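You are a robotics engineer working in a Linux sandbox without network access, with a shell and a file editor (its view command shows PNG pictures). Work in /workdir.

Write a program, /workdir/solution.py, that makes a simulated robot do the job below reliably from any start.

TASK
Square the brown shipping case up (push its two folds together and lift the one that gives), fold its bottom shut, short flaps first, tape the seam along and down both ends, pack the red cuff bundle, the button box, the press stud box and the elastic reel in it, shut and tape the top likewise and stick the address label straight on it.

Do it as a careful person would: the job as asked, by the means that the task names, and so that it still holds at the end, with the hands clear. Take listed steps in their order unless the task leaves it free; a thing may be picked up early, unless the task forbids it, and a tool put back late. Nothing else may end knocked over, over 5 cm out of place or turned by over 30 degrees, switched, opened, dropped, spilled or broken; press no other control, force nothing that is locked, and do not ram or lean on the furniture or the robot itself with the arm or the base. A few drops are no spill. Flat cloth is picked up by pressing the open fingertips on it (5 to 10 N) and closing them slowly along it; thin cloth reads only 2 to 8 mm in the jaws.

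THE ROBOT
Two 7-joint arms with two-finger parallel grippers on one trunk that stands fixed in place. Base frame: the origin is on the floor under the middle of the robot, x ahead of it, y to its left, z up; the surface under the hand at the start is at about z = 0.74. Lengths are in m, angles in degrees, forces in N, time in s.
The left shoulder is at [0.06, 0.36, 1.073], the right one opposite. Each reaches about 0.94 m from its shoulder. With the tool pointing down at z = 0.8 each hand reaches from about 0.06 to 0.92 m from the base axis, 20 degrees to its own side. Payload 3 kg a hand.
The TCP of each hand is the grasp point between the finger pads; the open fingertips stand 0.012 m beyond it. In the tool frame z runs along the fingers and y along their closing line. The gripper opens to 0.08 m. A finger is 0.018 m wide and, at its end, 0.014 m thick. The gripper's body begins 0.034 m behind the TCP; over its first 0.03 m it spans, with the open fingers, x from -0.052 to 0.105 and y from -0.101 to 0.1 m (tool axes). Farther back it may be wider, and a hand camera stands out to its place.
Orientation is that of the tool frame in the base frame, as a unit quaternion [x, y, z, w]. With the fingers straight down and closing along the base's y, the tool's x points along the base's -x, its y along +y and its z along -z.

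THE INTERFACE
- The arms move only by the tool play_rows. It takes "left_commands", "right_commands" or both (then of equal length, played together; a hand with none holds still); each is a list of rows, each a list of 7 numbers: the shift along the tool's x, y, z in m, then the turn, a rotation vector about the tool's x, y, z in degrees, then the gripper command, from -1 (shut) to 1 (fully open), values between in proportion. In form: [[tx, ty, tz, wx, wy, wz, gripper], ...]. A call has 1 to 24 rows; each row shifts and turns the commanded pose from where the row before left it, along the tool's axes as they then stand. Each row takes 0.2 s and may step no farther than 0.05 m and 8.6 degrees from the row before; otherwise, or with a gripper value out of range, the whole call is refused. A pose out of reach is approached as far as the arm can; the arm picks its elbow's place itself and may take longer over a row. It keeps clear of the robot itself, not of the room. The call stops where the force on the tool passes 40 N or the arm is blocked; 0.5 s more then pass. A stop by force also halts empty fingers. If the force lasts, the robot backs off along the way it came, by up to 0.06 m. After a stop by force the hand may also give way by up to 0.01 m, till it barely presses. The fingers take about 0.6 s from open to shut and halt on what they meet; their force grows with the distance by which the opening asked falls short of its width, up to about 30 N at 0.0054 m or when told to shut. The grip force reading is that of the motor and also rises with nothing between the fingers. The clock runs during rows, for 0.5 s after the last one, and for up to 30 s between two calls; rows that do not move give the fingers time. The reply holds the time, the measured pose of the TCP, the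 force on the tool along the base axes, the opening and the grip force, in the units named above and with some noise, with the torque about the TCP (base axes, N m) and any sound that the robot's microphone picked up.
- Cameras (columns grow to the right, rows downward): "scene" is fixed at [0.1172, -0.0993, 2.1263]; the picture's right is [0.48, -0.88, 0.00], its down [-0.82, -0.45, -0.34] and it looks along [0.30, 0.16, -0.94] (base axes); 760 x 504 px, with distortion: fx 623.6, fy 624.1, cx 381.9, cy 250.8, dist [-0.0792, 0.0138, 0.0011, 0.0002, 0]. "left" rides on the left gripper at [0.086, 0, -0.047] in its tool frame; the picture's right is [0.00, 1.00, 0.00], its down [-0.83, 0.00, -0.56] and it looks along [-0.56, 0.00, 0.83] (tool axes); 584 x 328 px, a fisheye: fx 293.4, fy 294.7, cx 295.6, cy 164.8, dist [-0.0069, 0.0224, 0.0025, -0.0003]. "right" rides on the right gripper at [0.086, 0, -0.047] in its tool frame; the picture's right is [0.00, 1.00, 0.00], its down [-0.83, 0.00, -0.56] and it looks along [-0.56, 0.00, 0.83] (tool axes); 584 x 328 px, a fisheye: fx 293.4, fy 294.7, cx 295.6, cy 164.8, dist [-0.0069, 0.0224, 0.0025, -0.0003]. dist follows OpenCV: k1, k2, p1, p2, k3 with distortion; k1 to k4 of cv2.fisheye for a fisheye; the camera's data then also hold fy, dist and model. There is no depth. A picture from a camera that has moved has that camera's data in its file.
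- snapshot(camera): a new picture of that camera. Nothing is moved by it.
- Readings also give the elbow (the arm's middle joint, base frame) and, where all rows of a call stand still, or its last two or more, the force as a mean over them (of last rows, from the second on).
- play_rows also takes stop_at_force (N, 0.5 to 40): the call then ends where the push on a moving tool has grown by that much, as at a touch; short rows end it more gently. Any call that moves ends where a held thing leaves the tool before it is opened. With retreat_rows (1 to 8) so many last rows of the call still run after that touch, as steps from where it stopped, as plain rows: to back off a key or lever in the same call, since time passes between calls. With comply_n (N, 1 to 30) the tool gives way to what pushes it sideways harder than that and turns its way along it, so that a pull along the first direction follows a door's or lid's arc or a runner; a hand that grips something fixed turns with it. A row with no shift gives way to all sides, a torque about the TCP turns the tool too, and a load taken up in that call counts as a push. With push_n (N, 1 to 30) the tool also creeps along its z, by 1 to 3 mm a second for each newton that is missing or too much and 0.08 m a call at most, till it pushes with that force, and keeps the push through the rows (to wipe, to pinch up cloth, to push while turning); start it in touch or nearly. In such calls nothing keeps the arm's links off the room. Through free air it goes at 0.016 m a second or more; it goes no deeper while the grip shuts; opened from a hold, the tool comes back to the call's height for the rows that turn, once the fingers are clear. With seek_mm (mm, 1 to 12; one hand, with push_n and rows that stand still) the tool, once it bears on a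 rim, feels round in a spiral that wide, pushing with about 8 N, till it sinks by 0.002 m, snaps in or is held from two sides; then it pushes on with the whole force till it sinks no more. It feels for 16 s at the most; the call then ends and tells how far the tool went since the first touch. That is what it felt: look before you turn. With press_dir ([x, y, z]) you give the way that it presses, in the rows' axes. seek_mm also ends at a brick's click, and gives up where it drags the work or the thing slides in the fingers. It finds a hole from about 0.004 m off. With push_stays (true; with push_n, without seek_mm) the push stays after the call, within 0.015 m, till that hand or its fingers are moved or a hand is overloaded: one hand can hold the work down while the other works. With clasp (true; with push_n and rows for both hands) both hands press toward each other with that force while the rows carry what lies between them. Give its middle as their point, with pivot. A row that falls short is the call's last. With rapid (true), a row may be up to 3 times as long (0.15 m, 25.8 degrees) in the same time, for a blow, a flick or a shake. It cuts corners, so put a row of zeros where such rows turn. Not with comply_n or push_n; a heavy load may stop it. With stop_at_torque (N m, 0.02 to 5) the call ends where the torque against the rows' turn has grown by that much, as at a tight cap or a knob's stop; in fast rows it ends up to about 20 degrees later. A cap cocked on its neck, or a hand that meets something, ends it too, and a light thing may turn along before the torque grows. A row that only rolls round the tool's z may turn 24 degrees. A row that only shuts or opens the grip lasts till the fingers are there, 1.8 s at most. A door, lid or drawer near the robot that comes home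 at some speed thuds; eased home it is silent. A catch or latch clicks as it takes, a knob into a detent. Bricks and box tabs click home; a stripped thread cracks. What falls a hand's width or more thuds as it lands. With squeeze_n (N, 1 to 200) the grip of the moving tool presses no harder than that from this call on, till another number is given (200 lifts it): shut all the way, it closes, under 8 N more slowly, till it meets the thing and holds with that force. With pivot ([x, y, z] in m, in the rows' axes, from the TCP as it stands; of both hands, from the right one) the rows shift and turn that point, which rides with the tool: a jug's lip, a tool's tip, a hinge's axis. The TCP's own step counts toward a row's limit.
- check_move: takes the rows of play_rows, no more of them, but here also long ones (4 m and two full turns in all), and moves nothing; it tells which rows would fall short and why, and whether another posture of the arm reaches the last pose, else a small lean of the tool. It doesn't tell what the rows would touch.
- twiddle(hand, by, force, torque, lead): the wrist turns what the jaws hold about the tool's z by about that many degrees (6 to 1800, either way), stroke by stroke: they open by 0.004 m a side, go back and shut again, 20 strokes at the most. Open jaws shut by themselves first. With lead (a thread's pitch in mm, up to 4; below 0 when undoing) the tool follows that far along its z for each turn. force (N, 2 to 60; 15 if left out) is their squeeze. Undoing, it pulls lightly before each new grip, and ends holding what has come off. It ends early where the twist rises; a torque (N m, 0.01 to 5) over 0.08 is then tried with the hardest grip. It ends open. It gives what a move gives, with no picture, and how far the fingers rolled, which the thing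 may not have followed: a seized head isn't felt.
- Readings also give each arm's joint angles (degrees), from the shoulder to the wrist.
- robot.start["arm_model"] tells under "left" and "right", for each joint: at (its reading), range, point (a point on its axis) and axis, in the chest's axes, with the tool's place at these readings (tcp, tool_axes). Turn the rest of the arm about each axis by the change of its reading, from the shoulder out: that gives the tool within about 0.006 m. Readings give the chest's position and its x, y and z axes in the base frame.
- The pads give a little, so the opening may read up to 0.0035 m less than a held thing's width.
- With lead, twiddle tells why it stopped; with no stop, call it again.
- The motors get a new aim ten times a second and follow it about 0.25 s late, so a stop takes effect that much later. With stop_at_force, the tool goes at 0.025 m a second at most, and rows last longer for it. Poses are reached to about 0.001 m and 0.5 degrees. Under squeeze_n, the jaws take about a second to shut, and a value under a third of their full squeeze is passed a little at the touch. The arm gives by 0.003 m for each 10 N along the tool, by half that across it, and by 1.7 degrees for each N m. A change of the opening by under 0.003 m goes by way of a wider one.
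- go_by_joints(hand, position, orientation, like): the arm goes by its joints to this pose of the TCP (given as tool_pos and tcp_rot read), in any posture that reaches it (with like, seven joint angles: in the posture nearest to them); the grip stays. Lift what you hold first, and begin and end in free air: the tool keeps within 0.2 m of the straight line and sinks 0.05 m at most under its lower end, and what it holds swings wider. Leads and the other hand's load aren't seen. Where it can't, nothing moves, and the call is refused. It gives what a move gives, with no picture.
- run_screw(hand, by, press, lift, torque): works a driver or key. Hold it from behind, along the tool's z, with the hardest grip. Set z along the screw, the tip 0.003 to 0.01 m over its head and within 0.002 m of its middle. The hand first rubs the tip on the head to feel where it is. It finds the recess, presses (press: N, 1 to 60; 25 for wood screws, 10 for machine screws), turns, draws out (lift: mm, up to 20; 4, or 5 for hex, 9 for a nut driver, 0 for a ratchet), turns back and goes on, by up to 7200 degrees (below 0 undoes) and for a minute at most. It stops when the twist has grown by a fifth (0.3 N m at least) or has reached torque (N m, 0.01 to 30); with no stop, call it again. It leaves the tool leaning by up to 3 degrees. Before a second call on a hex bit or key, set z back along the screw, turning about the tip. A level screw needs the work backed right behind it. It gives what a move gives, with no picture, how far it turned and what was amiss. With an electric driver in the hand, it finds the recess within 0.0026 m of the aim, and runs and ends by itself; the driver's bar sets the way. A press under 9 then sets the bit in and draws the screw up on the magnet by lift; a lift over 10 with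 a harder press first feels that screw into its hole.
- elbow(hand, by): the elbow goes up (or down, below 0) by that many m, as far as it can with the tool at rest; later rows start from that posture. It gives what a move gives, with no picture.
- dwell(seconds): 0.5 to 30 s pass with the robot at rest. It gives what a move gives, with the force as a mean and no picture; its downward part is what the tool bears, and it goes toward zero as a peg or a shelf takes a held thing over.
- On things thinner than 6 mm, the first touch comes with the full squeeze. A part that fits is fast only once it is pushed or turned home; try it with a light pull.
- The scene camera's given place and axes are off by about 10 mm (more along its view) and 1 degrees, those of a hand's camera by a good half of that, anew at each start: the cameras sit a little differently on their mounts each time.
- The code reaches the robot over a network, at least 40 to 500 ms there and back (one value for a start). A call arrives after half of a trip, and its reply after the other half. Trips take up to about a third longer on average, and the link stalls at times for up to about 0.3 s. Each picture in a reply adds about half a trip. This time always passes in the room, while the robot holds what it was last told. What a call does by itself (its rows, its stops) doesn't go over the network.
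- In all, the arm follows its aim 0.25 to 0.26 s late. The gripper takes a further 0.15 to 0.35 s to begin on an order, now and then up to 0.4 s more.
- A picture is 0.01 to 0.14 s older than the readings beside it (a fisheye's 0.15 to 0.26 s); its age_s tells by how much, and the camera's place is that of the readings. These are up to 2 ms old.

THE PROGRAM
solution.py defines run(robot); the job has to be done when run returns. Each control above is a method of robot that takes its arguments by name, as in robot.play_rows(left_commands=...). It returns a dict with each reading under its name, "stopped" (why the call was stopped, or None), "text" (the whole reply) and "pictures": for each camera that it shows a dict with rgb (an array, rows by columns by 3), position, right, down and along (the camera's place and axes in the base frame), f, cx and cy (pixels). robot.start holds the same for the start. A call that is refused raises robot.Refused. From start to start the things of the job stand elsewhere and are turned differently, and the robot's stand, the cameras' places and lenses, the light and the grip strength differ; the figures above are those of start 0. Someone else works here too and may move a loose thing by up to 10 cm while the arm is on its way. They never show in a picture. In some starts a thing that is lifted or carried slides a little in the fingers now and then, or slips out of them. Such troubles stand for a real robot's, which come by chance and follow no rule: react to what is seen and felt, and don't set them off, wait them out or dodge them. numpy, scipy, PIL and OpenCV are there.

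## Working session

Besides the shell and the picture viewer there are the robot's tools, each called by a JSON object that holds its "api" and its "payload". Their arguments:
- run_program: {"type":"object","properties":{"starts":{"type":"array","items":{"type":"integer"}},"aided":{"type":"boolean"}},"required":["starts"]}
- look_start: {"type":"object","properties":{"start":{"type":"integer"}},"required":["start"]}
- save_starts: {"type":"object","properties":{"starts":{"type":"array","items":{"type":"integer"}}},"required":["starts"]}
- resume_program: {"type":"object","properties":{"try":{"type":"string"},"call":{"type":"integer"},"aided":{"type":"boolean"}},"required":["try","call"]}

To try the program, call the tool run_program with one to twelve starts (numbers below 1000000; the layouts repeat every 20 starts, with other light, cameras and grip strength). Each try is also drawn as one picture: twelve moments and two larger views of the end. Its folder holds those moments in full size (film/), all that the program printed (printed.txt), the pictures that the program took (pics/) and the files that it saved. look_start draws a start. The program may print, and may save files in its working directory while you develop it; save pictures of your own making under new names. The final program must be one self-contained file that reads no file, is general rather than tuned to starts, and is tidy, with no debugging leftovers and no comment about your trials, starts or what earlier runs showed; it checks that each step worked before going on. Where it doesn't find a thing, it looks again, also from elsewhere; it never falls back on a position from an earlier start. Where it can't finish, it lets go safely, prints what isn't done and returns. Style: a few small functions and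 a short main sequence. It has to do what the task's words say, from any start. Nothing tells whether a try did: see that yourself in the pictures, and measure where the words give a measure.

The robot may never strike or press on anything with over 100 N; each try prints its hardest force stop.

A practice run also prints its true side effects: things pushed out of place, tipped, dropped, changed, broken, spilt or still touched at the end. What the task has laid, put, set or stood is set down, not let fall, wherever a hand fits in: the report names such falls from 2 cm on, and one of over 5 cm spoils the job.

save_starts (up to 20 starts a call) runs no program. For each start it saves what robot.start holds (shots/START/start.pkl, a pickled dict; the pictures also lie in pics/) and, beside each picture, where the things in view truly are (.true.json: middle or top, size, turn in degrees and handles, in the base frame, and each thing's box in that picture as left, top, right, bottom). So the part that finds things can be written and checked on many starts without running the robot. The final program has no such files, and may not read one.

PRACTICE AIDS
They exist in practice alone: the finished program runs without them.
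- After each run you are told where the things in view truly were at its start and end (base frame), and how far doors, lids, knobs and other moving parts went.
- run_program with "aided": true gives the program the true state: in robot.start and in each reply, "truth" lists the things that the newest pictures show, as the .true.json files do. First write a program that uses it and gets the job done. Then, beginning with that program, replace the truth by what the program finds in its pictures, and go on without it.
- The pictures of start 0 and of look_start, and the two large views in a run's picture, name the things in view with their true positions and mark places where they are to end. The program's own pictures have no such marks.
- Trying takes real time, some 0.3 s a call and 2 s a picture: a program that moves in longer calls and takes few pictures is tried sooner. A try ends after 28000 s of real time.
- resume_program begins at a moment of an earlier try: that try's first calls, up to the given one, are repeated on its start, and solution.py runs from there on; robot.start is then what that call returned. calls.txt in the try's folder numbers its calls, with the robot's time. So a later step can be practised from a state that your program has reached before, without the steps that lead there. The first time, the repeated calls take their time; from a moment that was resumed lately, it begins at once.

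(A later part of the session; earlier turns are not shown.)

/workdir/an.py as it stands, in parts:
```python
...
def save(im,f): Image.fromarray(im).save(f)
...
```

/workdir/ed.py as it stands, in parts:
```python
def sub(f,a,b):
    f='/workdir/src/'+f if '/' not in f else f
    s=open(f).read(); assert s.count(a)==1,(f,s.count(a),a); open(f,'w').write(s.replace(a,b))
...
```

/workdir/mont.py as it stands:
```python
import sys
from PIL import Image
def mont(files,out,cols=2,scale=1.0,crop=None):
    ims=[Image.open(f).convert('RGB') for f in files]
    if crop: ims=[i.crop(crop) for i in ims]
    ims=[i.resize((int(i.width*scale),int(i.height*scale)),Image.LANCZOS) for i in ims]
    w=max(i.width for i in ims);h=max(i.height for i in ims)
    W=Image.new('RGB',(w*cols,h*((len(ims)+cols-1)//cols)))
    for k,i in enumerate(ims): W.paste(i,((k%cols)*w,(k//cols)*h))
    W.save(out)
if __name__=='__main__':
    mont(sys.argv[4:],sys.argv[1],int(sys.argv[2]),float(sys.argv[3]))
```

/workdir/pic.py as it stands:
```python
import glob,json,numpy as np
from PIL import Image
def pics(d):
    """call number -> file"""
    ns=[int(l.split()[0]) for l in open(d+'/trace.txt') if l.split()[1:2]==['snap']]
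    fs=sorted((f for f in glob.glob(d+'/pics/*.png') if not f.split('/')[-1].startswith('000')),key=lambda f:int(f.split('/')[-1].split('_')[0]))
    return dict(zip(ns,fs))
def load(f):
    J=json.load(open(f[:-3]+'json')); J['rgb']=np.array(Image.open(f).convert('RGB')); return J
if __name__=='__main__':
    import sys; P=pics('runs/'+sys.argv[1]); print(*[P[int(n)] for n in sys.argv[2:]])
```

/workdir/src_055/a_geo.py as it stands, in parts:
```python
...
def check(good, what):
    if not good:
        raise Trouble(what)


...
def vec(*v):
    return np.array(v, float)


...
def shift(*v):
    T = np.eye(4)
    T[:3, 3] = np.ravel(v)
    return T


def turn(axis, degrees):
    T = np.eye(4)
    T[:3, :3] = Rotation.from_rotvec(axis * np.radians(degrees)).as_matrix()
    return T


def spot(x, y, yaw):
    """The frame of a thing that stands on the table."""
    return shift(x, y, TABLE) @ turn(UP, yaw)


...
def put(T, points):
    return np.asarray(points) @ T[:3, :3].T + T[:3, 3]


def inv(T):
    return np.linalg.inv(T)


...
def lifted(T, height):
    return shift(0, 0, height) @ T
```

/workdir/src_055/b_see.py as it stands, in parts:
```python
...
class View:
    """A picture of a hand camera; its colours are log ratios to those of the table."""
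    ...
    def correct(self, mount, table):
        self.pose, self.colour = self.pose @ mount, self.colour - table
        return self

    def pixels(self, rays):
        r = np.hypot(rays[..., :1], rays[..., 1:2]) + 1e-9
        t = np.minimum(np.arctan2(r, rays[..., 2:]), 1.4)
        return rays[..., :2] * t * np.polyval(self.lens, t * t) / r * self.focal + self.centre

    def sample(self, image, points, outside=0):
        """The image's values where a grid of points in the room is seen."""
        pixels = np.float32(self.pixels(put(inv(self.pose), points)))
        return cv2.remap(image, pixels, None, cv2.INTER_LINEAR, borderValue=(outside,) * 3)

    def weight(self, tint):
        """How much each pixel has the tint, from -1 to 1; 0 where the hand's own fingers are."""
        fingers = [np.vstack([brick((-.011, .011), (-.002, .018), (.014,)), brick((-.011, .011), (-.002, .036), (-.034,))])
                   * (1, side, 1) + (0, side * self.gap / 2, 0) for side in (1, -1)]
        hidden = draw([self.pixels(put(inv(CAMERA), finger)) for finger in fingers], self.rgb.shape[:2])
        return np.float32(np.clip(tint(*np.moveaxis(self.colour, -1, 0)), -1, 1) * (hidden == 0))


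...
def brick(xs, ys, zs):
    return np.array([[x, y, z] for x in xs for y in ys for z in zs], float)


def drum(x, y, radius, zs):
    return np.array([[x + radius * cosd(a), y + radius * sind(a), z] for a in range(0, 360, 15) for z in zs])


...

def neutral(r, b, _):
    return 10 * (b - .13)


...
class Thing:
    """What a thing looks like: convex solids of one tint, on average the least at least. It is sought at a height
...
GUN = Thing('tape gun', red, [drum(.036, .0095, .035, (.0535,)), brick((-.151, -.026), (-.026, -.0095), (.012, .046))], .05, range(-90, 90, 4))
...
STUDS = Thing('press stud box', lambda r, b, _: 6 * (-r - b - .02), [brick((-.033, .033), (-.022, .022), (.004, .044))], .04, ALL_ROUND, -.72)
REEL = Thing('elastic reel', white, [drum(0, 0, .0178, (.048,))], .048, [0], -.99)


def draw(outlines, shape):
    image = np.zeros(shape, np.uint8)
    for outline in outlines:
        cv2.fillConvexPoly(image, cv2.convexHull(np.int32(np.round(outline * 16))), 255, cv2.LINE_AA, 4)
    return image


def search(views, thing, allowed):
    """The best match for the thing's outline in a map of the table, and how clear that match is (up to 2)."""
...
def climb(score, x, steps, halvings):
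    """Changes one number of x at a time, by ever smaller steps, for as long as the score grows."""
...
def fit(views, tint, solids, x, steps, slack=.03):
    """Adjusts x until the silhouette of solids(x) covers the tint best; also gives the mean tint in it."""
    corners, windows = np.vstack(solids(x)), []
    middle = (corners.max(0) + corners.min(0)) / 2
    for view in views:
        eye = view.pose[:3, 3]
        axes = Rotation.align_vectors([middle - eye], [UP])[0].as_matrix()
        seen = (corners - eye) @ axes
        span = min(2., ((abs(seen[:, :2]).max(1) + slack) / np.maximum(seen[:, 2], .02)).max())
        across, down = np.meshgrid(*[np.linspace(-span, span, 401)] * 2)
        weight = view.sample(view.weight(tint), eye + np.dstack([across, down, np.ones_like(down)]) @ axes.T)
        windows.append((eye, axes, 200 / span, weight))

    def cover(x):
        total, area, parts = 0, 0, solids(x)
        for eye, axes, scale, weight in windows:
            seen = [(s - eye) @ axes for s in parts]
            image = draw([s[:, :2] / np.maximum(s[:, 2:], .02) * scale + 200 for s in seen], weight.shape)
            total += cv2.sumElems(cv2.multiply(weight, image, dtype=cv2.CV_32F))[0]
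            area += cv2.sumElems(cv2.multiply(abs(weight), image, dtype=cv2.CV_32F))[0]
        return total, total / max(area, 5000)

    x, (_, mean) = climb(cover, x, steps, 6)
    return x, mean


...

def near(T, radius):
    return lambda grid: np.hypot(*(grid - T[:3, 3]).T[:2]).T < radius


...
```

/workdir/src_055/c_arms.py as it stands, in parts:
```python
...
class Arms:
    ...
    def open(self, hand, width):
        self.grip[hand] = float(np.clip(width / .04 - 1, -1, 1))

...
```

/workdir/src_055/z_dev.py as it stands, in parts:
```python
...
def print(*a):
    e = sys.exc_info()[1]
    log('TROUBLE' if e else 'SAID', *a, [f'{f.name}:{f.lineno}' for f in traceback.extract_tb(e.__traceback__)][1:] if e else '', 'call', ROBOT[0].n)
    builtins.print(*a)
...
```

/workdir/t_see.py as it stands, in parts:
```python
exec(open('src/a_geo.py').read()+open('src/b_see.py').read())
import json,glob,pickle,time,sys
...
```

View /tmp/m.png

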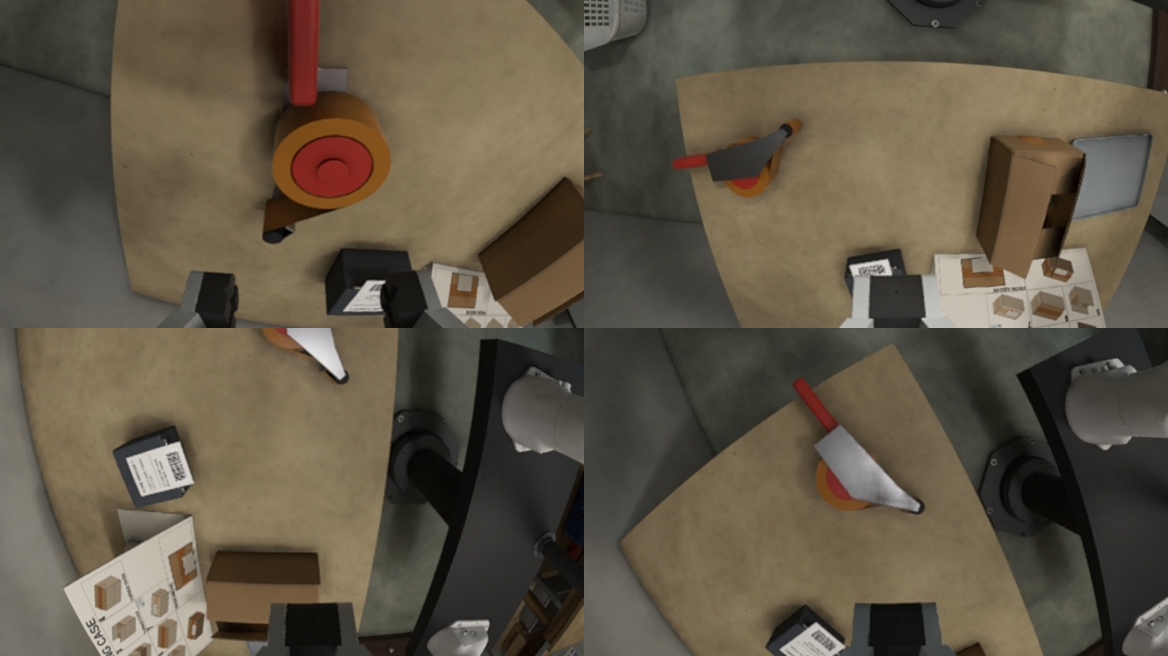

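```bash
cd /workdir && grep -H "held thing left" runs/05[3-6]_*/trace.txt | cut -c1-170; cat t_hold.py; python t_hold.py 056 | cut -c1-220
```

```text
runs/053_start82/trace.txt:337 742s pick:1497<pack:1520 l [0.6   0.338 0.972] F[ 0.5  0.7 -0.6] T0.06 g0.0 m68 stopped in row 8 (left hand): the held thing left the tool;
runs/053_start82/trace.txt:TROUBLE Trying to pack the button box: stopped in row 8 (left hand): the held thing left the tool; the commanded pose is now the measured one [
runs/053_start87/trace.txt:166 405s take_gun:1343<tape_seam:1384 r [ 0.565 -0.586  0.959] F[-1.1  0.2  0.8] T0.10 g0.0 m45 stopped in row 8 (right hand): the held thing l
runs/053_start87/trace.txt:TROUBLE Trying to tape the bottom: stopped in row 8 (right hand): the held thing left the tool; the commanded pose is now the measured one ['ta
runs/053_start98/trace.txt:178 428s take_gun:1343<tape_seam:1384 r [ 0.523 -0.562  0.961] F[0.1 0.6 1.4] T0.09 g0.0 m34 stopped in row 8 (right hand): the held thing left
runs/053_start98/trace.txt:TROUBLE Trying to tape the bottom: stopped in row 8 (right hand): the held thing left the tool; the commanded pose is now the measured one ['ta
runs/053_start98/trace.txt:415 950s pick:1497<pack:1520 l [0.7   0.257 0.925] F[-0.3  0.1  0.6] T0.09 g0.0 m42 stopped in row 7 (left hand): the held thing left the tool;
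runs/053_start98/trace.txt:TROUBLE Trying to pack the elastic reel: stopped in row 7 (left hand): the held thing left the tool; the commanded pose is now the measured one
runs/054_start103/trace.txt:352 876s pick:1524<pack:1547 l [0.651 0.405 0.925] F[-1.1  0.3  1.8] T0.07 g0.0 m62 stopped in row 8 (left hand): the held thing left the tool
runs/054_start103/trace.txt:TROUBLE Trying to pack the button box: stopped in row 8 (left hand): the held thing left the tool; the commanded pose is now the measured one 
runs/055_start133/trace.txt:250 516s put_gun_back:1391<tape_seam:1433 r [ 0.631 -0.374  0.855] F[ 0.7  1.2 -2.6] T0.07 g0.0003 m47 heard: thud stopped in row 7 (right han
runs/055_start133/trace.txt:TROUBLE Trying to tape the bottom: stopped in row 7 (right hand): the held thing left the tool; the commanded pose is now the measured one ['t
runs/056_start141/trace.txt:468 1118s take_gun:1388<tape_seam:1429 r [ 0.533 -0.472  1.133] F[1.4 0.2 0.1] T0.03 g0.0002 m46 heard: thud stopped in row 12 (right hand): t
runs/056_start141/trace.txt:TROUBLE Trying to tape the top: stopped in row 12 (right hand): the held thing left the tool; the commanded pose is now the measured one ['tap
runs/056_start142/trace.txt:382 795s pick:1558<pack:1581 l [0.498 0.466 0.918] F[-1.4 -0.3  1.5] T0.10 g0.0001 m24 stopped in row 7 (left hand): the held thing left the t
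runs/056_start142/trace.txt:TROUBLE Trying to pack the elastic reel: stopped in row 7 (left hand): the held thing left the tool; the commanded pose is now the measured on
runs/056_start142/trace.txt:537 1138s put_gun_back:1397<tape_seam:1439 r [ 0.487 -0.379  0.806] F[-0.7 -0.6  2.4] T0.04 g0.0001 m19 stopped in row 5 (right hand): the hel
runs/056_start142/trace.txt:TROUBLE Trying to tape the top: stopped in row 5 (right hand): the held thing left the tool; the commanded pose is now the measured one ['tape
runs/056_start144/trace.txt:428 1011s take_gun:1388<tape_seam:1429 r [ 0.466 -0.479  0.967] F[-0.7  0.2  1.3] T0.05 g0.0 m20 stopped in row 8 (right hand): the held thing
runs/056_start144/trace.txt:TROUBLE Trying to tape the top: stopped in row 8 (right hand): the held thing left the tool; the commanded pose is now the measured one ['tape
import sys,glob,pickle,re,numpy as np
np.set_printoptions(precision=1,suppress=True,linewidth=200)
def load(p):
    f=open(p,'rb'); o={}
    while True:
        try: n,name,kw,r=pickle.load(f); o[n]=(name,kw,r)
        except EOFError: return o
for d in sorted(sum([glob.glob(f'runs/{r}_start*') for r in sys.argv[1:]],[])):
    J=load(d+'/joints.pkl'); L=open(d+'/log.txt').read().split('\n'); case=None
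    for i,l in enumerate(L):
        if l.startswith('  case'): case=l
        m=re.match(r'\s+roll \[ 0\.\s+6\.\s+-0\.05\s+-0\.002\] 0 .* call (\d+)',l)
        if m:
            n=int(m[1]); r=J[n-1][2]; rolls=[]
            for k in L[i:]:
                if not k.startswith('    roll'): break
                rolls.append(k)
            first=next((re.search(r'\] ([\d.]+) ',k)[1] for k in rolls if 'rip' in k and '0.     6.' in k),None)
            top=[k for k in rolls if k.startswith('    roll [90')]; last=[k for k in rolls if k.startswith('    roll [180')]
            off=lambda k:float(re.search(r'(\S+)\s*\]',k)[1].rstrip(']'))*1000 if k else 0
            vals=lambda k:[float(x) for x in re.search(r'\[(.*?)\]',k)[1].split()]
            z=r['left_tool_pos'][2]; z0=.9326 if z>.9 else .8589
            w=J[n][2]
            print(d[5:].replace('start',''),'bot' if z>.9 else 'top',re.search(r'skew.*? moved',case)[0][5:-6].replace('flaps ',''),f"dz {1000*(z-z0):.1f} F {np.array(r['left_force'])} gap {r['left_finger_gap']*1000:.1f} | wall F{np.hypot(*w['right_force'][:2]):.1f} tw {first} |",
              [k.count('rip') for k in top[1:3]], 'SNAP' if any('snap' in k for k in top) else '', f"off {vals(top[1])[3]*1000:.0f}" if len(top)>1 else '', '| last', sum(k.count('rip') for k in last), f"off {vals(last[1])[3]*1000:.0f}" if len(last)>1 else '', 'cut' if any('snap' in k for k in last) else '')
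056_140 bot 90 88 44 dz 0.2 F [-1.7  1.1 19.1] gap 78.5 | wall F1.9 tw 0 | [2, 5]  off -8 | last 1 off -9 
056_140 top 90 85 41 dz 0.0 F [-0.1  3.  18.3] gap 78.5 | wall F1.5 tw 1.5 | [2, 5]  off -8 | last 3 off -7 cut
056_141 bot 89 84 45 dz 0.3 F [-3.8  1.7 18.3] gap 78.1 | wall F2.9 tw 1.5 | [2, 4]  off -7 | last 1 off -9 cut
056_142 bot 89 84 44 dz 0.2 F [-3.3  1.4 17.7] gap 78.7 | wall F3.0 tw 1.5 | [2, 5]  off -9 | last 1 off -12 cut
056_142 top 90 84 44 dz -0.1 F [-1.   1.4 19.3] gap 78.6 | wall F2.6 tw 1.5 | [2, 5]  off -10 | last 3 off -11 cut
056_144 bot 90 84 46 dz 0.4 F [-0.4  0.6 18.6] gap 78.8 | wall F2.9 tw 1.5 | [2, 5]  off -6 | last 1 off -9 cut
056_144 top 90 85 45 dz -0.1 F [-3.9  2.3 19. ] gap 79.0 | wall F3.7 tw 1.5 | [2, 5]  off -5 | last 3 off -9 cut
056_145 bot 90 84 47 dz 0.3 F [-1.8  1.1 20.6] gap 78.2 | wall F2.7 tw 3 | [2, 5]  off -5 | last 1 off -7 
056_145 top 90 84 43 dz -0.3 F [-0.4  0.8 19.6] gap 78.5 | wall F1.9 tw 1.5 | [2, 5]  off -8 | last 3 off -10 cut
056_147 bot 88 85 44 dz 0.3 F [-0.6  0.  18.7] gap 78.7 | wall F1.8 tw 5 | [2, 5]  off -7 | last 1 off -7 cut
056_147 top 90 85 45 dz -0.1 F [-3.1  3.4 19.5] gap 78.8 | wall F1.2 tw 1.5 | [2, 5]  off -8 | last 3 off -8 cut
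056_150 bot 90 84 44 dz 0.4 F [-1.3  0.8 18.5] gap 78.3 | wall F2.9 tw 1.5 | [2, 5]  off -8 | last 1 off -11 
056_150 top 90 85 43 dz 0.0 F [-0.5  0.9 19.1] gap 77.9 | wall F2.2 tw 5 | [2, 5]  off -8 | last 3 off -7 cut
056_151 bot 90 84 45 dz 0.5 F [-3.5  0.8 20. ] gap 78.8 | wall F2.2 tw 1.5 | [2, 5]  off -9 | last 1 off -10 cut
056_151 top 90 84 42 dz 0.0 F [ 0.5  2.5 16. ] gap 79.0 | wall F1.4 tw 1.5 | [2, 5]  off -9 | last 2 off -11 cut
056_152 bot 92 84 44 dz 0.3 F [-0.4  1.9 17.8] gap 79.0 | wall F1.3 tw 1.5 | [2, 5]  off -5 | last 1 off -6 
056_152 top 90 84 42 dz -0.1 F [ 0.6 -0.1 20.1] gap 78.3 | wall F2.4 tw 1.5 | [2, 5]  off -3 | last 3 off -6 cut
056_153 bot 90 84 45 dz 0.4 F [-2.   0.4 19. ] gap 78.7 | wall F3.6 tw 0 | [2, 4]  off -9 | last 1 off -12 cut
056_153 top 90 85 43 dz -0.1 F [-4.4  2.  18.9] gap 78.5 | wall F2.3 tw 0 | [2, 5]  off -11 | last 3 off -14 cut
056_155 bot 89 84 45 dz 0.4 F [ 1.   0.3 17. ] gap 78.1 | wall F1.9 tw 1.5 | [2, 5]  off -6 | last 2 off -8 
056_155 top 89 85 43 dz -0.1 F [-3.8  4.  19.3] gap 78.8 | wall F3.0 tw 1.5 | [2, 5]  off -11 | last 3 off -10 cut
056_157 bot 89 83 45 dz 0.1 F [ 0.2  1.  16.8] gap 78.9 | wall F1.7 tw 1.5 | [2, 5]  off -8 | last 0 off -7 cut
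056_157 bot 87 90 90 dz 0.2 F [-3.3  0.8 19. ] gap 79.6 | wall F3.4 tw 1.5 | [2, 5]  off -9 | last 1 off -11 cut
056_157 top 89 84 43 dz -0.2 F [-3.2  1.8 18.8] gap 79.0 | wall F2.8 tw 1.5 | [2, 5]  off -7 | last 2 off -9 cut
```

```bash
cd /workdir && ls runs/055_start133/pics | tail -30 | head -30; grep -n "TROUBLE" runs/055_start133/log.txt | cut -c1-200; cat dev/x_label.py
```

```text
374_left.json
374_left.png
375_right.json
375_right.png
379_left.json
379_left.png
380_right.json
380_right.png
385_right.json
385_right.png
391_left.json
391_left.png
392_right.json
392_right.png
399_left.json
399_left.png
400_right.json
400_right.png
404_left.json
404_left.png
405_right.json
405_right.png
408_left.json
408_left.png
409_right.json
409_right.png
414_right.json
414_right.png
418_scene.json
418_scene.png
82:TROUBLE Trying to tape the bottom: stopped in row 7 (right hand): the held thing left the tool; the commanded pose is now the measured one ['tape:1402', 'tape_seam:1433', 'put_gun_back:1391', 'go:4
87:TROUBLE Trying to tape the bottom: I cannot find the tape gun ['survey:941', 'check:26'] call 287
93:TROUBLE Trying to tape the bottom: the tape gun is not where I saw it ['tape:1404', 'take_gun:1371', 'confirm:968', 'check:26'] call 313
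99:TROUBLE Trying to tape the bottom: the tape gun is not where I saw it ['tape:1404', 'take_gun:1371', 'confirm:968', 'check:26'] call 341
105:TROUBLE Trying to tape the bottom: the tape gun is not where I saw it ['tape:1404', 'take_gun:1371', 'confirm:968', 'check:26'] call 369
def peel_test(bench):
    a = bench.arms
    L = bench.place[LABEL]
    place = spot(.58, -.05, 75) @ shift(0, .037, UPRIGHT + .03)
    over, *lay = (place @ T for T in laying())
    peel_label(bench, [over, *lay])
    log('in tool', put(inv(a.pose('right')), TRUTH['address label']['centre']))
    a.go('right', over, step=.025, swivel=5)
    a.go('right', *lay, step=.006, swivel=3)
    a.open('left', .03)
    a.swing({'left': [place @ T for T in dabbing(0)]})
    a.go('left', place @ dabbing(.045)[0], step=.03)
    a.go('left', place @ dabbing(.0)[0], step=.01)
    a.look('left', 'right'); a.robot.snapshot(camera='scene')
    for k in range(6):
        try: a.by('left', -.005 * place[:3, 0], still=2)
        except Trouble as e: log(k, e); break
ALL = STEPS = [('peel', peel_test)]
def run(robot):
    robot = Spy(robot); ROBOT[:] = [robot]; b = Bench(Arms(robot)); b.survey(); peel_test(b)
```

```bash
cd /workdir && python - <<'E'
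import json,glob
f=sorted(glob.glob('shots/0/pics/*scene*.true.json'))[0]
T=json.load(open(f))
T=T if isinstance(T,list) else T.get('things',T)
for t in T:
    if 'gun' in t['name'] or 'reel' in t['name']: print(t)
E
python mont.py /tmp/m.png 2 1.0 $(python pic.py 055_start133 375 380 385 414); ls dev; cat ed.py
```

```text
{'name': 'elastic reel', 'centre': [0.52, 0.277, 0.766], 'size': [0.053, 0.053, 0.044], 'yaw': -175.0, 'tilt': 0, 'foot_top_z': [0.744, 0.788], 'box': [309, 226, 333, 254]}
base.py
cam.py
e1.py
e10.py
e11.py
e12.py
e13.py
e13a.py
e13b.py
e13c.py
e13d.py
e13e.py
e14.py
e15.py
e16.py
e17.py
e18.py
e19.py
e2.py
e20.py
e21.py
e3.py
e4.py
e5.py
e6.py
e7.py
e8.py
e9.py
ik.py
kin.py
steps.py
x1.py
x_label.py
def sub(f,a,b):
    f='/workdir/src/'+f if '/' not in f else f
    s=open(f).read(); assert s.count(a)==1,(f,s.count(a),a); open(f,'w').write(s.replace(a,b))
def cut(f,a,b,new):
    f='/workdir/src/'+f if '/' not in f else f
    s=open(f).read(); i=s.index(a); j=s.index(b,i+1) if b else len(s); open(f,'w').write(s[:i]+new+s[j:])Traceback (most recent call last):
  File "/workdir/pic.py", line 11, in <module>
    import sys; P=pics('runs/'+sys.argv[1]); print(*[P[int(n)] for n in sys.argv[2:]])
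                                                     ~^^^^^^^^
KeyError: 375
Traceback (most recent call last):
  File "/workdir/mont.py", line 12, in <module>
    mont(sys.argv[4:],sys.argv[1],int(sys.argv[2]),float(sys.argv[3]))
    ~~~~^^^^^^^^^^^^^^^^^^^^^^^^^^^^^^^^^^^^^^^^^^^^^^^^^^^^^^^^^^^^^^
  File "/workdir/mont.py", line 7, in mont
    w=max(i.width for i in ims);h=max(i.height for i in ims)
ValueError: max() iterable argument is empty
```

View /tmp/m.png

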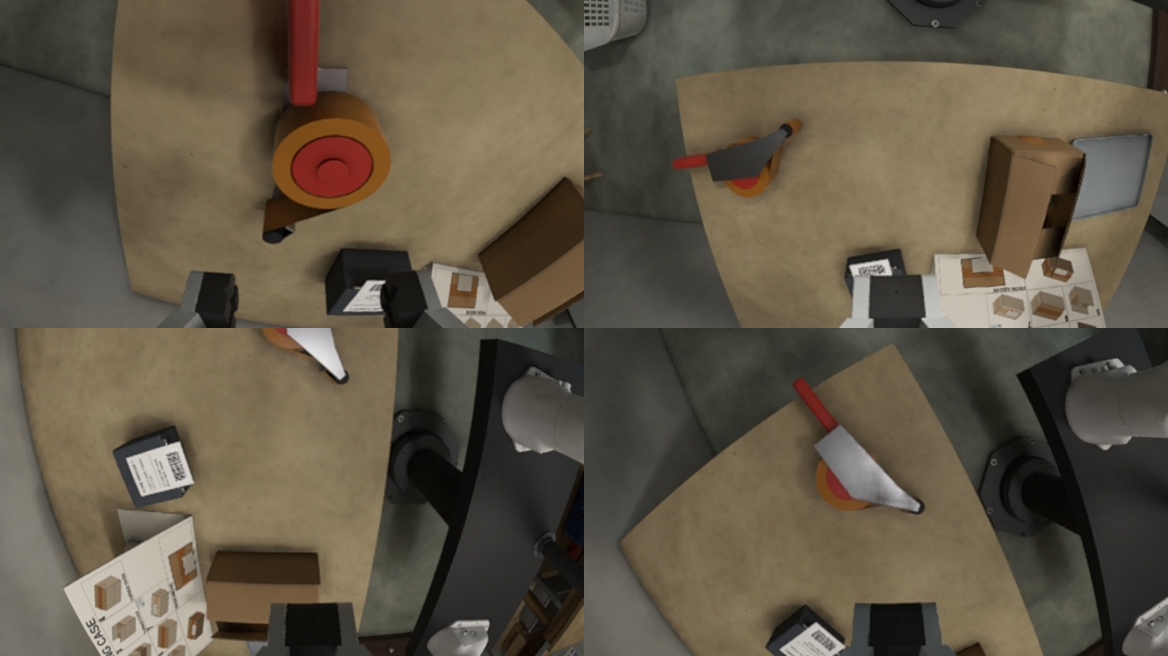

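```bash
cd /workdir && P=runs/055_start133/pics; python mont.py /tmp/m.png 2 1.0 $P/385_right.png $P/392_right.png $P/400_right.png $P/414_right.png; python - <<'E'
import json,glob
for f in sorted(glob.glob('/workdir/shots/0/pics/*.true.json'))+sorted(glob.glob('/workdir/shots/3/pics/*.true.json')):
    T=json.load(open(f))
    T=T if isinstance(T,list) else T.get('things',T)
    for t in T:
        if 'tape' in t['name'] or 'gun' in t['name']: print(f[-30:],t)
E
```

```text
hots/3/pics/000_left.true.json {'name': 'red tape gun', 'centre': [0.591, -0.441, 0.769], 'size': [0.307, 0.125, 0.058], 'yaw': 9.0, 'tilt': 0, 'foot_top_z': [0.74, 0.798], 'handles': [[0.501, -0.472, 0.769]], 'box': [-48, 116, -37, 174]}
ots/3/pics/000_right.true.json {'name': 'red tape gun', 'centre': [0.591, -0.441, 0.769], 'size': [0.307, 0.125, 0.058], 'yaw': 9.0, 'tilt': 0, 'foot_top_z': [0.74, 0.798], 'handles': [[0.501, -0.472, 0.769]], 'box': [31, -85, 213, 192]}
ots/3/pics/000_scene.true.json {'name': 'red tape gun', 'centre': [0.591, -0.441, 0.769], 'size': [0.307, 0.125, 0.058], 'yaw': 9.0, 'tilt': 0, 'foot_top_z': [0.74, 0.798], 'handles': [[0.501, -0.472, 0.769]], 'box': [553, 328, 643, 443]}
```

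View /tmp/m.png

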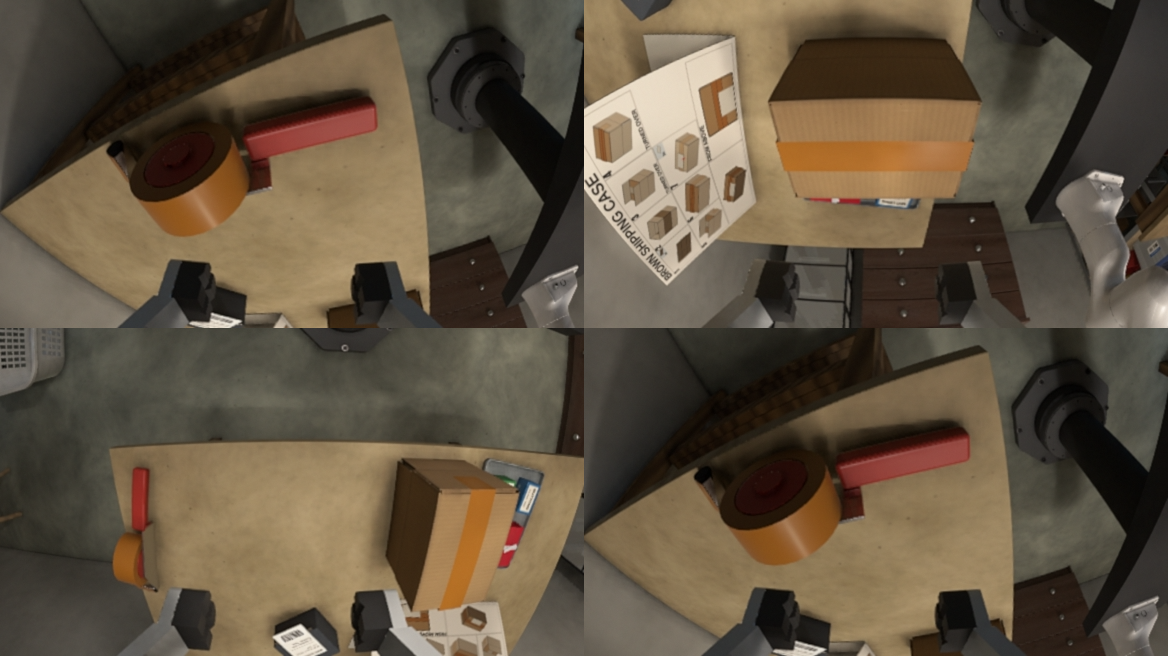

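```bash
cd /workdir && cat > t_lib.py <<'E'
import sys,glob,pickle,json,os,numpy as np,cv2
from PIL import Image
exec(''.join(open(f).read() for f in sorted(glob.glob('/workdir/src/*.py')) if 'z_dev' not in f))
np.set_printoptions(precision=3,suppress=True,linewidth=170)
def states(run):
    f=open(f'runs/{run}/states.pkl','rb'); o=[]
    while True:
        try: o.append(pickle.load(f))
        except EOFError: return o
def view(png,A,gap=.08):
    j=json.load(open(png[:-4]+'.json')); hand=png[:-4].split('_')[-1]
    j['rgb']=np.array(Image.open(png).convert('RGB')); j.setdefault('f',j.get('fx'))
    return View(j,hand,gap).correct(A['mounts'][hand],A['tables'][hand])
E
cat > /tmp/a.py <<'E'
exec(open('/workdir/t_lib.py').read())
import subprocess
A=states('056_start141')[-1]['arms']
fs=subprocess.check_output('python pic.py 056_start141 481 499 457',shell=True,text=True).split()
print(json.load(open(fs[0][:-4]+'.json')))
out=[]
for f,F,h in ((fs[0],spot(.555,-.515,98),.056),(fs[1],spot(.555,-.515,98),.056)):
    v=view(f,A,0); y,x=np.mgrid[.1:-.1:-.0004,-.2:.2:.0004]
    im=v.sample(v.rgb,put(F,np.dstack([x,y,x*0+h])))
    for k in range(0,1000,50): im[:,k:k+1]=im[:,k:k+1]//2
    for k in range(0,500,50): im[k]=im[k]//2
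    im[250]=255; im[:,500]=255
    out.append(im)
Image.fromarray(np.vstack(out)).save('/tmp/m.png')
E
python /tmp/a.py
```

```text
{'position': [0.3803, -0.2202, 1.2606], 'right': [0.0031, 1.0, 0.0006], 'down': [0.9392, -0.0031, 0.3435], 'along': [0.3435, -0.0005, -0.9392], 'f': 293.4, 'cx': 295.6, 'cy': 164.8, 'fy': 294.7, 'dist': [-0.0069, 0.0224, 0.0025, -0.0003], 'model': 'fisheye', 'age_s': 0.19}
```

View /tmp/m.png

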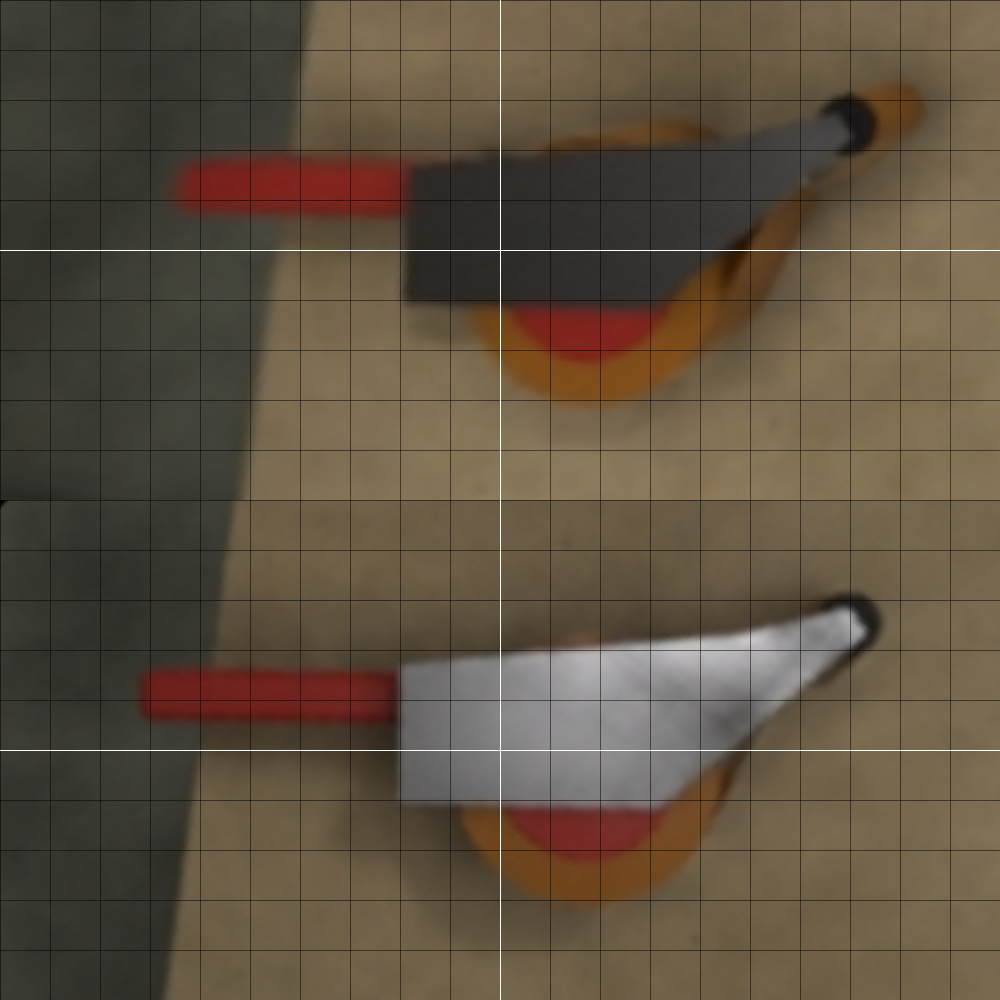

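```bash
cd /workdir && grep -n "snap right \['survey" runs/055_start133/trace.txt | head -12; grep -n "snap right \['survey" runs/056_start144/trace.txt | tail -8;  grep -n "snap right \['survey" runs/056_start142/trace.txt | tail -8; grep -n "snap right \['survey" runs/053_start87/trace.txt | head -8; cat > /tmp/a.py <<'E'
exec(open('/workdir/t_lib.py').read())
import subprocess
def pics(run,*n): return subprocess.check_output(f'python pic.py {run} '+' '.join(map(str,n)),shell=True,text=True).split()
A=states('056_start141')[-1]['arms']
v=view(pics('056_start141',481)[0],A,0)
for name,(c,r) in dict(handle=(110,162),plate=(150,160),roll=(175,190),hub=(165,182),table=(250,200),floor=(40,162),shadow=(150,200),case=(440,200),wall=(400,200)).items(): print(name,v.colour[r,c])
v=view(pics('056_start141',457)[0],A,.05)
for name,(c,r) in dict(handle=(305,50),plate=(335,80),roll=(380,160),rollside=(345,103),hub=(350,170),tape=(280,215),table=(450,100),shadow=(270,80),roller=(273,236)).items(): print(name,v.colour[r,c])
A=states('055_start133')[-1]['arms']
v=view('runs/055_start133/pics/385_right.png',A,.05)
for name,(c,r) in dict(handle=(305,125),rollside=(195,215),rollface=(145,170),hub=(185,155),table=(300,220),shadow=(300,170),floor=(200,30),wood=(200,70)).items(): print(name,v.colour[r,c])
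E
python /tmp/a.py
```

```text
8:7 snap right ['survey:933'] 
12:11 snap right ['survey:933'] 
16:15 snap right ['survey:933'] 
351:265 snap right ['survey:933'] 
355:269 snap right ['survey:933'] 
359:273 snap right ['survey:933'] 
365:279 snap right ['survey:933'] 
369:283 snap right ['survey:933'] 
373:287 snap right ['survey:933'] 
391:300 snap right ['survey:933'] 
395:304 snap right ['survey:933'] 
399:308 snap right ['survey:933'] 
8:7 snap right ['survey:939'] 
12:11 snap right ['survey:939'] 
16:15 snap right ['survey:939'] 
587:442 snap right ['survey:939'] 
591:446 snap right ['survey:939'] 
595:450 snap right ['survey:939'] 
12:11 snap right ['survey:939'] 
16:15 snap right ['survey:939'] 
521:397 snap right ['survey:939'] 
525:401 snap right ['survey:939'] 
529:405 snap right ['survey:939'] 
722:552 snap right ['survey:939'] 
726:556 snap right ['survey:939'] 
730:560 snap right ['survey:939'] 
8:7 snap right ['survey:919']   case [0.504, -0.179, 0.742] -78.0 0;
12:11 snap right ['survey:919']   case [0.504, -0.179, 0.742] -78.0 0; baw=178
16:15 snap right ['survey:919'] 
241:181 snap right ['survey:919']   case [0.655, -0.253, 0.866] -7.0 90; lbof=86.5 fbof=45 babof=45.4 lw=89.9 rbof=86.5
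245:185 snap right ['survey:919']   case [0.655, -0.253, 0.866] -7.0 90; fbof=45 lbof=86.5 babof=45.4 rbof=86.5 lw=89.9 ftf=1.6
249:189 snap right ['survey:919']   case [0.655, -0.253, 0.866] -7.0 90; fbof=45 babof=45.4 rbof=86.5 lbof=86.5 rw=89.9 ftf=1.6 rtf=3
handle [ 1.084  0.102 -1.032]
plate [-0.104  0.221 -0.774]
roll [ 0.347 -0.727 -0.305]
hub [ 1.098  0.093 -1.045]
table [-0.003 -0.012  0.069]
floor [-0.143  0.118 -0.486]
shadow [ 0.003 -0.009  0.047]
case [ 0.108 -0.073 -0.158]
wall [ 0.2   -0.359 -1.257]
handle [ 0.922  0.14  -1.03 ]
plate [-0.046  0.245 -0.259]
roll [ 0.333 -0.721 -0.26 ]
rollside [ 0.317 -0.458 -0.737]
hub [ 1.069  0.082 -1.05 ]
tape [ 0.363 -0.643 -1.117]
table [-0.008 -0.003  0.105]
shadow [ 0.044  0.032 -0.622]
roller [-0.134  0.235 -1.201]
handle [ 0.452  0.217 -0.289]
rollside [ 0.26  -0.337 -0.107]
rollface [ 0.515 -0.066 -1.968]
hub [ 0.87   0.079 -2.071]
table [-0.026  0.007  0.213]
shadow [-0.009  0.008  0.142]
floor [-0.134  0.047 -1.272]
wood [ 0.219 -0.333 -1.285]
```

```bash
cd /workdir && cat > t_fallen.py <<'E'
exec(open('/workdir/t_lib.py').read())
import subprocess,time
def pics(run,*n): return subprocess.check_output(f'python pic.py {run} '+' '.join(map(str,n)),shell=True,text=True).split()
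PARTS=[brick((-.151,-.026),(-.0275,-.008),(.012,.046)),drum(.036,.0095,.055,(.004,.054)),drum(.1435,-.0505,.012,(.002,.056)),
       np.vstack([brick((-.04,.062),(-.034,.022),(0,.003)),brick((.144,),(-.05,),(0,.003))])]
def rest(roll,pitch):
    T=turn(Y,-pitch)@turn(X,roll)@shift(0,0,-.029); return lifted(T,-put(T,np.vstack(PARTS))[:,2].min())
RESTS=[rest(0,0),rest(180,0),rest(-90,22),rest(90,6.6)]
def tint(r,b,_): return np.maximum(8*(r-.18),8*(b-.13))
def tint0(r,b,_): return np.maximum(8*(r-.18),np.minimum(0,8*(b-.13)))
def fit2(views, tint, solids, x, steps, slack=.03):
    x,m=fit(views,tint,solids,x,steps,slack); tot=0
    for v in views:
        w=v.weight(tint); im=draw([v.pixels(put(inv(v.pose),s)) for s in solids(x)],w.shape)/255; tot+=(w*im).sum()
    return x,m,tot
def classify(views,home):
    for t in (tint,tint0):
        for k,R in enumerate(RESTS):
            t0=time.time()
            th=Thing('g',t,[put(R,s) for s in PARTS],.04,range(0,360,10))
            c,x=search(views,th,near(home,.3))
            y,m,tot=fit2(views,t,lambda x:[put(spot(*x),s) for s in th.solids],x,(.008,.008,6),.05)
            print(k,f'{c:.2f}',x,y,f'{m:.2f} {tot:.0f}',f'{time.time()-t0:.1f}s')
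        print()
if __name__=='__main__':
  for run,ns in (('056_start141',(481,485,489)),('055_start133',(265,269,273)),('056_start144',(442,446,450)),('056_start142',(552,556,560))):
    S=states(run); A=S[-1]['arms']; print(run)
    classify([view(f,A,0) for f in pics(run,*ns)],S[1]['place']['tape gun'])
E
python t_fallen.py
```

```text
056_start141
0 0.98 [  0.538  -0.452 290.   ] [  0.538  -0.458 293.938] 0.59 5796 0.9s
1 0.96 [  0.554  -0.516 100.   ] [ 0.555 -0.518 97.938] 0.89 7696 0.8s
2 0.69 [  0.53  -0.48 290.  ] [  0.557  -0.469 310.625] 0.41 3989 1.2s
3 0.72 [  0.53   -0.472 100.   ] [ 0.548 -0.502 94.   ] 0.41 3377 0.8s

0 0.65 [  0.562  -0.448 260.   ] [  0.54   -0.457 293.375] 0.30 1462 1.1s
1 0.66 [  0.582  -0.488 140.   ] [  0.583  -0.504 150.5  ] -0.20 -1349 0.9s
2 0.54 [ 0.574 -0.512 80.   ] [ 0.556 -0.505 87.5  ] 0.14 230 0.9s
3 0.61 [ 0.578 -0.512 70.   ] [ 0.562 -0.516 85.   ] 0.07 345 0.8s

055_start133
0 0.59 [  0.738  -0.584 170.   ] [  0.713  -0.605 168.5  ] 0.77 4205 1.1s
1 0.61 [  0.666  -0.56  340.   ] [  0.663  -0.584 335.5  ] 0.79 4624 0.9s
2 0.68 [  0.666  -0.548 340.   ] [  0.705  -0.574 339.25 ] 0.78 4770 1.0s
3 0.62 [  0.618  -0.532 160.   ] [  0.607  -0.553 161.688] 0.36 2153 0.7s

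0 0.69 [  0.734  -0.58  170.   ] [  0.718  -0.603 169.625] 0.71 3331 1.2s
1 0.70 [  0.67   -0.564 340.   ] [  0.663  -0.577 338.5  ] 0.70 4037 1.2s
2 0.76 [  0.674  -0.552 340.   ] [  0.685  -0.564 340.   ] 0.66 3746 1.3s
3 0.68 [  0.61   -0.528 160.   ] [  0.613  -0.552 160.   ] 0.24 1234 0.8s

056_start144
0 0.99 [  0.534  -0.472 230.   ] [  0.535  -0.471 228.5  ] 0.20 1406 0.8s
1 0.96 [  0.502  -0.472 320.   ] [  0.501  -0.468 313.625] 0.12 716 0.8s
2 0.78 [ 0.486 -0.516 10.   ] [ 0.476 -0.496 25.   ] 0.59 4460 0.8s
3 0.87 [ 0.482 -0.532  0.   ] [ 0.484 -0.505 22.125] 0.40 3305 1.2s

0 1.01 [  0.534  -0.472 230.   ] [  0.535  -0.471 228.5  ] 0.19 1288 0.8s
1 0.96 [  0.502  -0.472 320.   ] [  0.499  -0.47  320.   ] 0.11 590 0.7s
2 0.85 [ 0.482 -0.516 10.   ] [ 0.477 -0.496 25.188] 0.59 4339 0.9s
3 0.91 [ 0.482 -0.532  0.   ] [ 0.484 -0.505 22.125] 0.39 3172 1.0s

056_start142
0 1.01 [ 0.506 -0.424 10.   ] [ 0.505 -0.427 13.562] 0.87 10478 0.8s
1 1.01 [  0.57   -0.416 180.   ] [  0.57   -0.42  177.375] 0.50 6833 0.9s
2 0.71 [ 0.534 -0.44  10.   ] [ 0.499 -0.421 28.   ] 0.53 5930 1.1s
3 0.79 [ 0.51  -0.444 10.   ] [ 0.505 -0.424 28.75 ] 0.49 5792 0.8s

0 0.98 [ 0.506 -0.428 10.   ] [ 0.505 -0.428 13.375] 0.86 9398 0.7s
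1 0.99 [  0.57   -0.416 180.   ] [  0.571  -0.42  177.375] 0.47 5874 1.0s
2 0.76 [ 0.506 -0.444 10.   ] [ 0.501 -0.42  28.375] 0.52 5603 1.0s
3 0.84 [ 0.506 -0.444 10.   ] [ 0.505 -0.424 28.75 ] 0.47 5387 0.9s
```

```bash
cd /workdir && cp -r src src_056 && python - <<'E'
from ed import *
sub('b_see.py','''def neutral(r, b, _):
    return 10 * (b - .13)
''','''def ruddy(r, b, light):
    return 10 * (r + .1 * light - .15)


def neutral(r, b, _):
    return 10 * (b - .13)
''')
sub('b_see.py','''REEL = Thing('elastic reel', white, [drum(0, 0, .0178, (.048,))], .048, [0], -.99)
''','''REEL = Thing('elastic reel', white, [drum(0, 0, .0178, (.048,))], .048, [0], -.99)
ROLL = Thing('roll of tape', ruddy, [drum(0, 0, .05, (.04,))], .04, [0])
GUN_PARTS = [GUN.solids[1], drum(.036, .0095, .055, (.004, .054)), drum(.1435, -.0505, .012, (.002, .056)),
             np.vstack([brick((-.04, .062), (-.034, .022), (0, .003)), (.144, -.05, 0)])]
''')
sub('b_see.py','''    """Adjusts x until the silhouette of solids(x) covers the tint best; also gives the mean tint in it."""
    corners, windows = np.vstack(solids(x)), []''','''    """Adjusts the guess x, or the best of many, until the silhouette of solids(x) covers the tint best; also gives
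    the mean tint in it."""
    guesses = np.atleast_2d(x)
    corners, windows = np.vstack([solid for guess in guesses for solid in solids(guess)]), []''')
sub('b_see.py','''    x, (_, mean) = climb(cover, x, steps, 6)
    return x, mean''','''    x, (_, mean) = max((climb(cover, guess, steps, 6) for guess in sorted(guesses, key=cover)[-16:]), key=lambda found: found[1])
    return x, mean''')
sub('b_see.py','''def near(T, radius):''','''def resting(roll, pitch):
    """The gun's frame when it lies rolled over and pitched by these angles, with its tape over the origin."""
    T = turn(Y, -pitch) @ turn(X, roll) @ shift(-.036, -.0095, -.029)
    return lifted(T, -put(T, np.vstack(GUN_PARTS))[:, 2].min())


RESTS = {0: resting(0, 0), 180: resting(180, 0), -90: resting(-90, 22), 90: resting(90, 6.6)}


def locate_fallen_gun(views, allowed):
    """The frame on the table under its tape, and how far it has rolled over."""
    x, y, _ = search(views, ROLL, allowed)[1]
    guesses = itertools.product(x + vec(-.02, 0, .02), y + vec(-.02, 0, .02), range(0, 360, 10), RESTS)
    x, tint = fit(views, lambda *colour: np.maximum(ruddy(*colour), neutral(*colour)),
                  lambda x: [put(spot(*x[:3]) @ RESTS[x[3]], part) for part in GUN_PARTS], list(guesses), (.008, .008, 5, 0))
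    check(tint > .6, 'I cannot find the tape gun')
    return spot(*x[:3]), x[3]


def near(T, radius):''')
E
cat > t_fallen.py <<'E'
exec(open('/workdir/t_lib.py').read())
import subprocess,time
def pics(run,*n): return subprocess.check_output(f'python pic.py {run} '+' '.join(map(str,n)),shell=True,text=True).split()
_fit=fit
def fit(*a,**k):
    r=_fit(*a,**k); print(r); return r
if __name__=='__main__':
  for run,ns in (('056_start141',(481,485,489,495,499,503)),('055_start133',(265,269,273,279,283,287)),('056_start144',(442,446,450)),('056_start142',(552,556,560)),('053_start87',(181,185,189))):
    S=states(run); A=S[-1]['arms']; print(run); t=time.time()
    V=[view(f,A,0) for f in pics(run,*ns)]; home=S[1]['place']['tape gun']; print(search(V,ROLL,near(home,.3)))
    try: locate_fallen_gun(V,near(home,.3))
    except Trouble as e: print(e)
    print(f'{time.time()-t:.0f}s')
E
python t_fallen.py
```

```text
056_start141
(np.float32(0.7234727), array([ 0.582, -0.472,  0.   ]))
(array([  0.559,  -0.48 ,  97.969, 180.   ]), 0.8675158756255338)
37s
055_start133
(np.float32(0.7374702), array([ 0.702, -0.584,  0.   ]))
(array([  0.743,  -0.584, 340.   , -90.   ]), 0.737126998200964)
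42s
056_start144
(np.float32(0.81241137), array([ 0.526, -0.508,  0.   ]))
(array([  0.52 ,  -0.499, 365.312,   0.   ]), 0.8021361668052253)
19s
056_start142
(np.float32(0.96184474), array([ 0.546, -0.416,  0.   ]))
(array([ 0.538, -0.41 , 13.438,  0.   ]), 0.8208461229481778)
18s
053_start87
(np.float32(0.75690144), array([ 0.506, -0.628,  0.   ]))
(array([  0.512,  -0.65 , 222.656, -90.   ]), 0.27852127962547074)
I cannot find the tape gun
17s
```

```bash
cd /workdir && cat > /tmp/a.py <<'E'
exec(open('/workdir/t_fallen.py').read().split("if __name__")[0])
def overlay(v,T):
    im=v.rgb.copy()
    for p in GUN_PARTS: cv2.polylines(im,[cv2.convexHull(np.int32(v.pixels(put(inv(v.pose),put(T,p)))))],True,(0,255,0),1)
    w=v.weight(lambda *c: np.maximum(ruddy(*c),neutral(*c)))
    return np.hstack([im,np.repeat(np.uint8(127+127*w)[...,None],3,2)])
out=[]
for run,ns,x in (('055_start133',(265,283),(.743,-.584,340,-90)),('053_start87',(181,185),(.512,-.65,222.6,-90))):
    A=states(run)[-1]['arms']
    out+=[overlay(view(f,A,0),spot(*x[:3])@RESTS[x[3]]) for f in pics(run,*ns)]
Image.fromarray(np.vstack(out)).save('/tmp/m.png')
E
python /tmp/a.py
```

```text
(no output)
```

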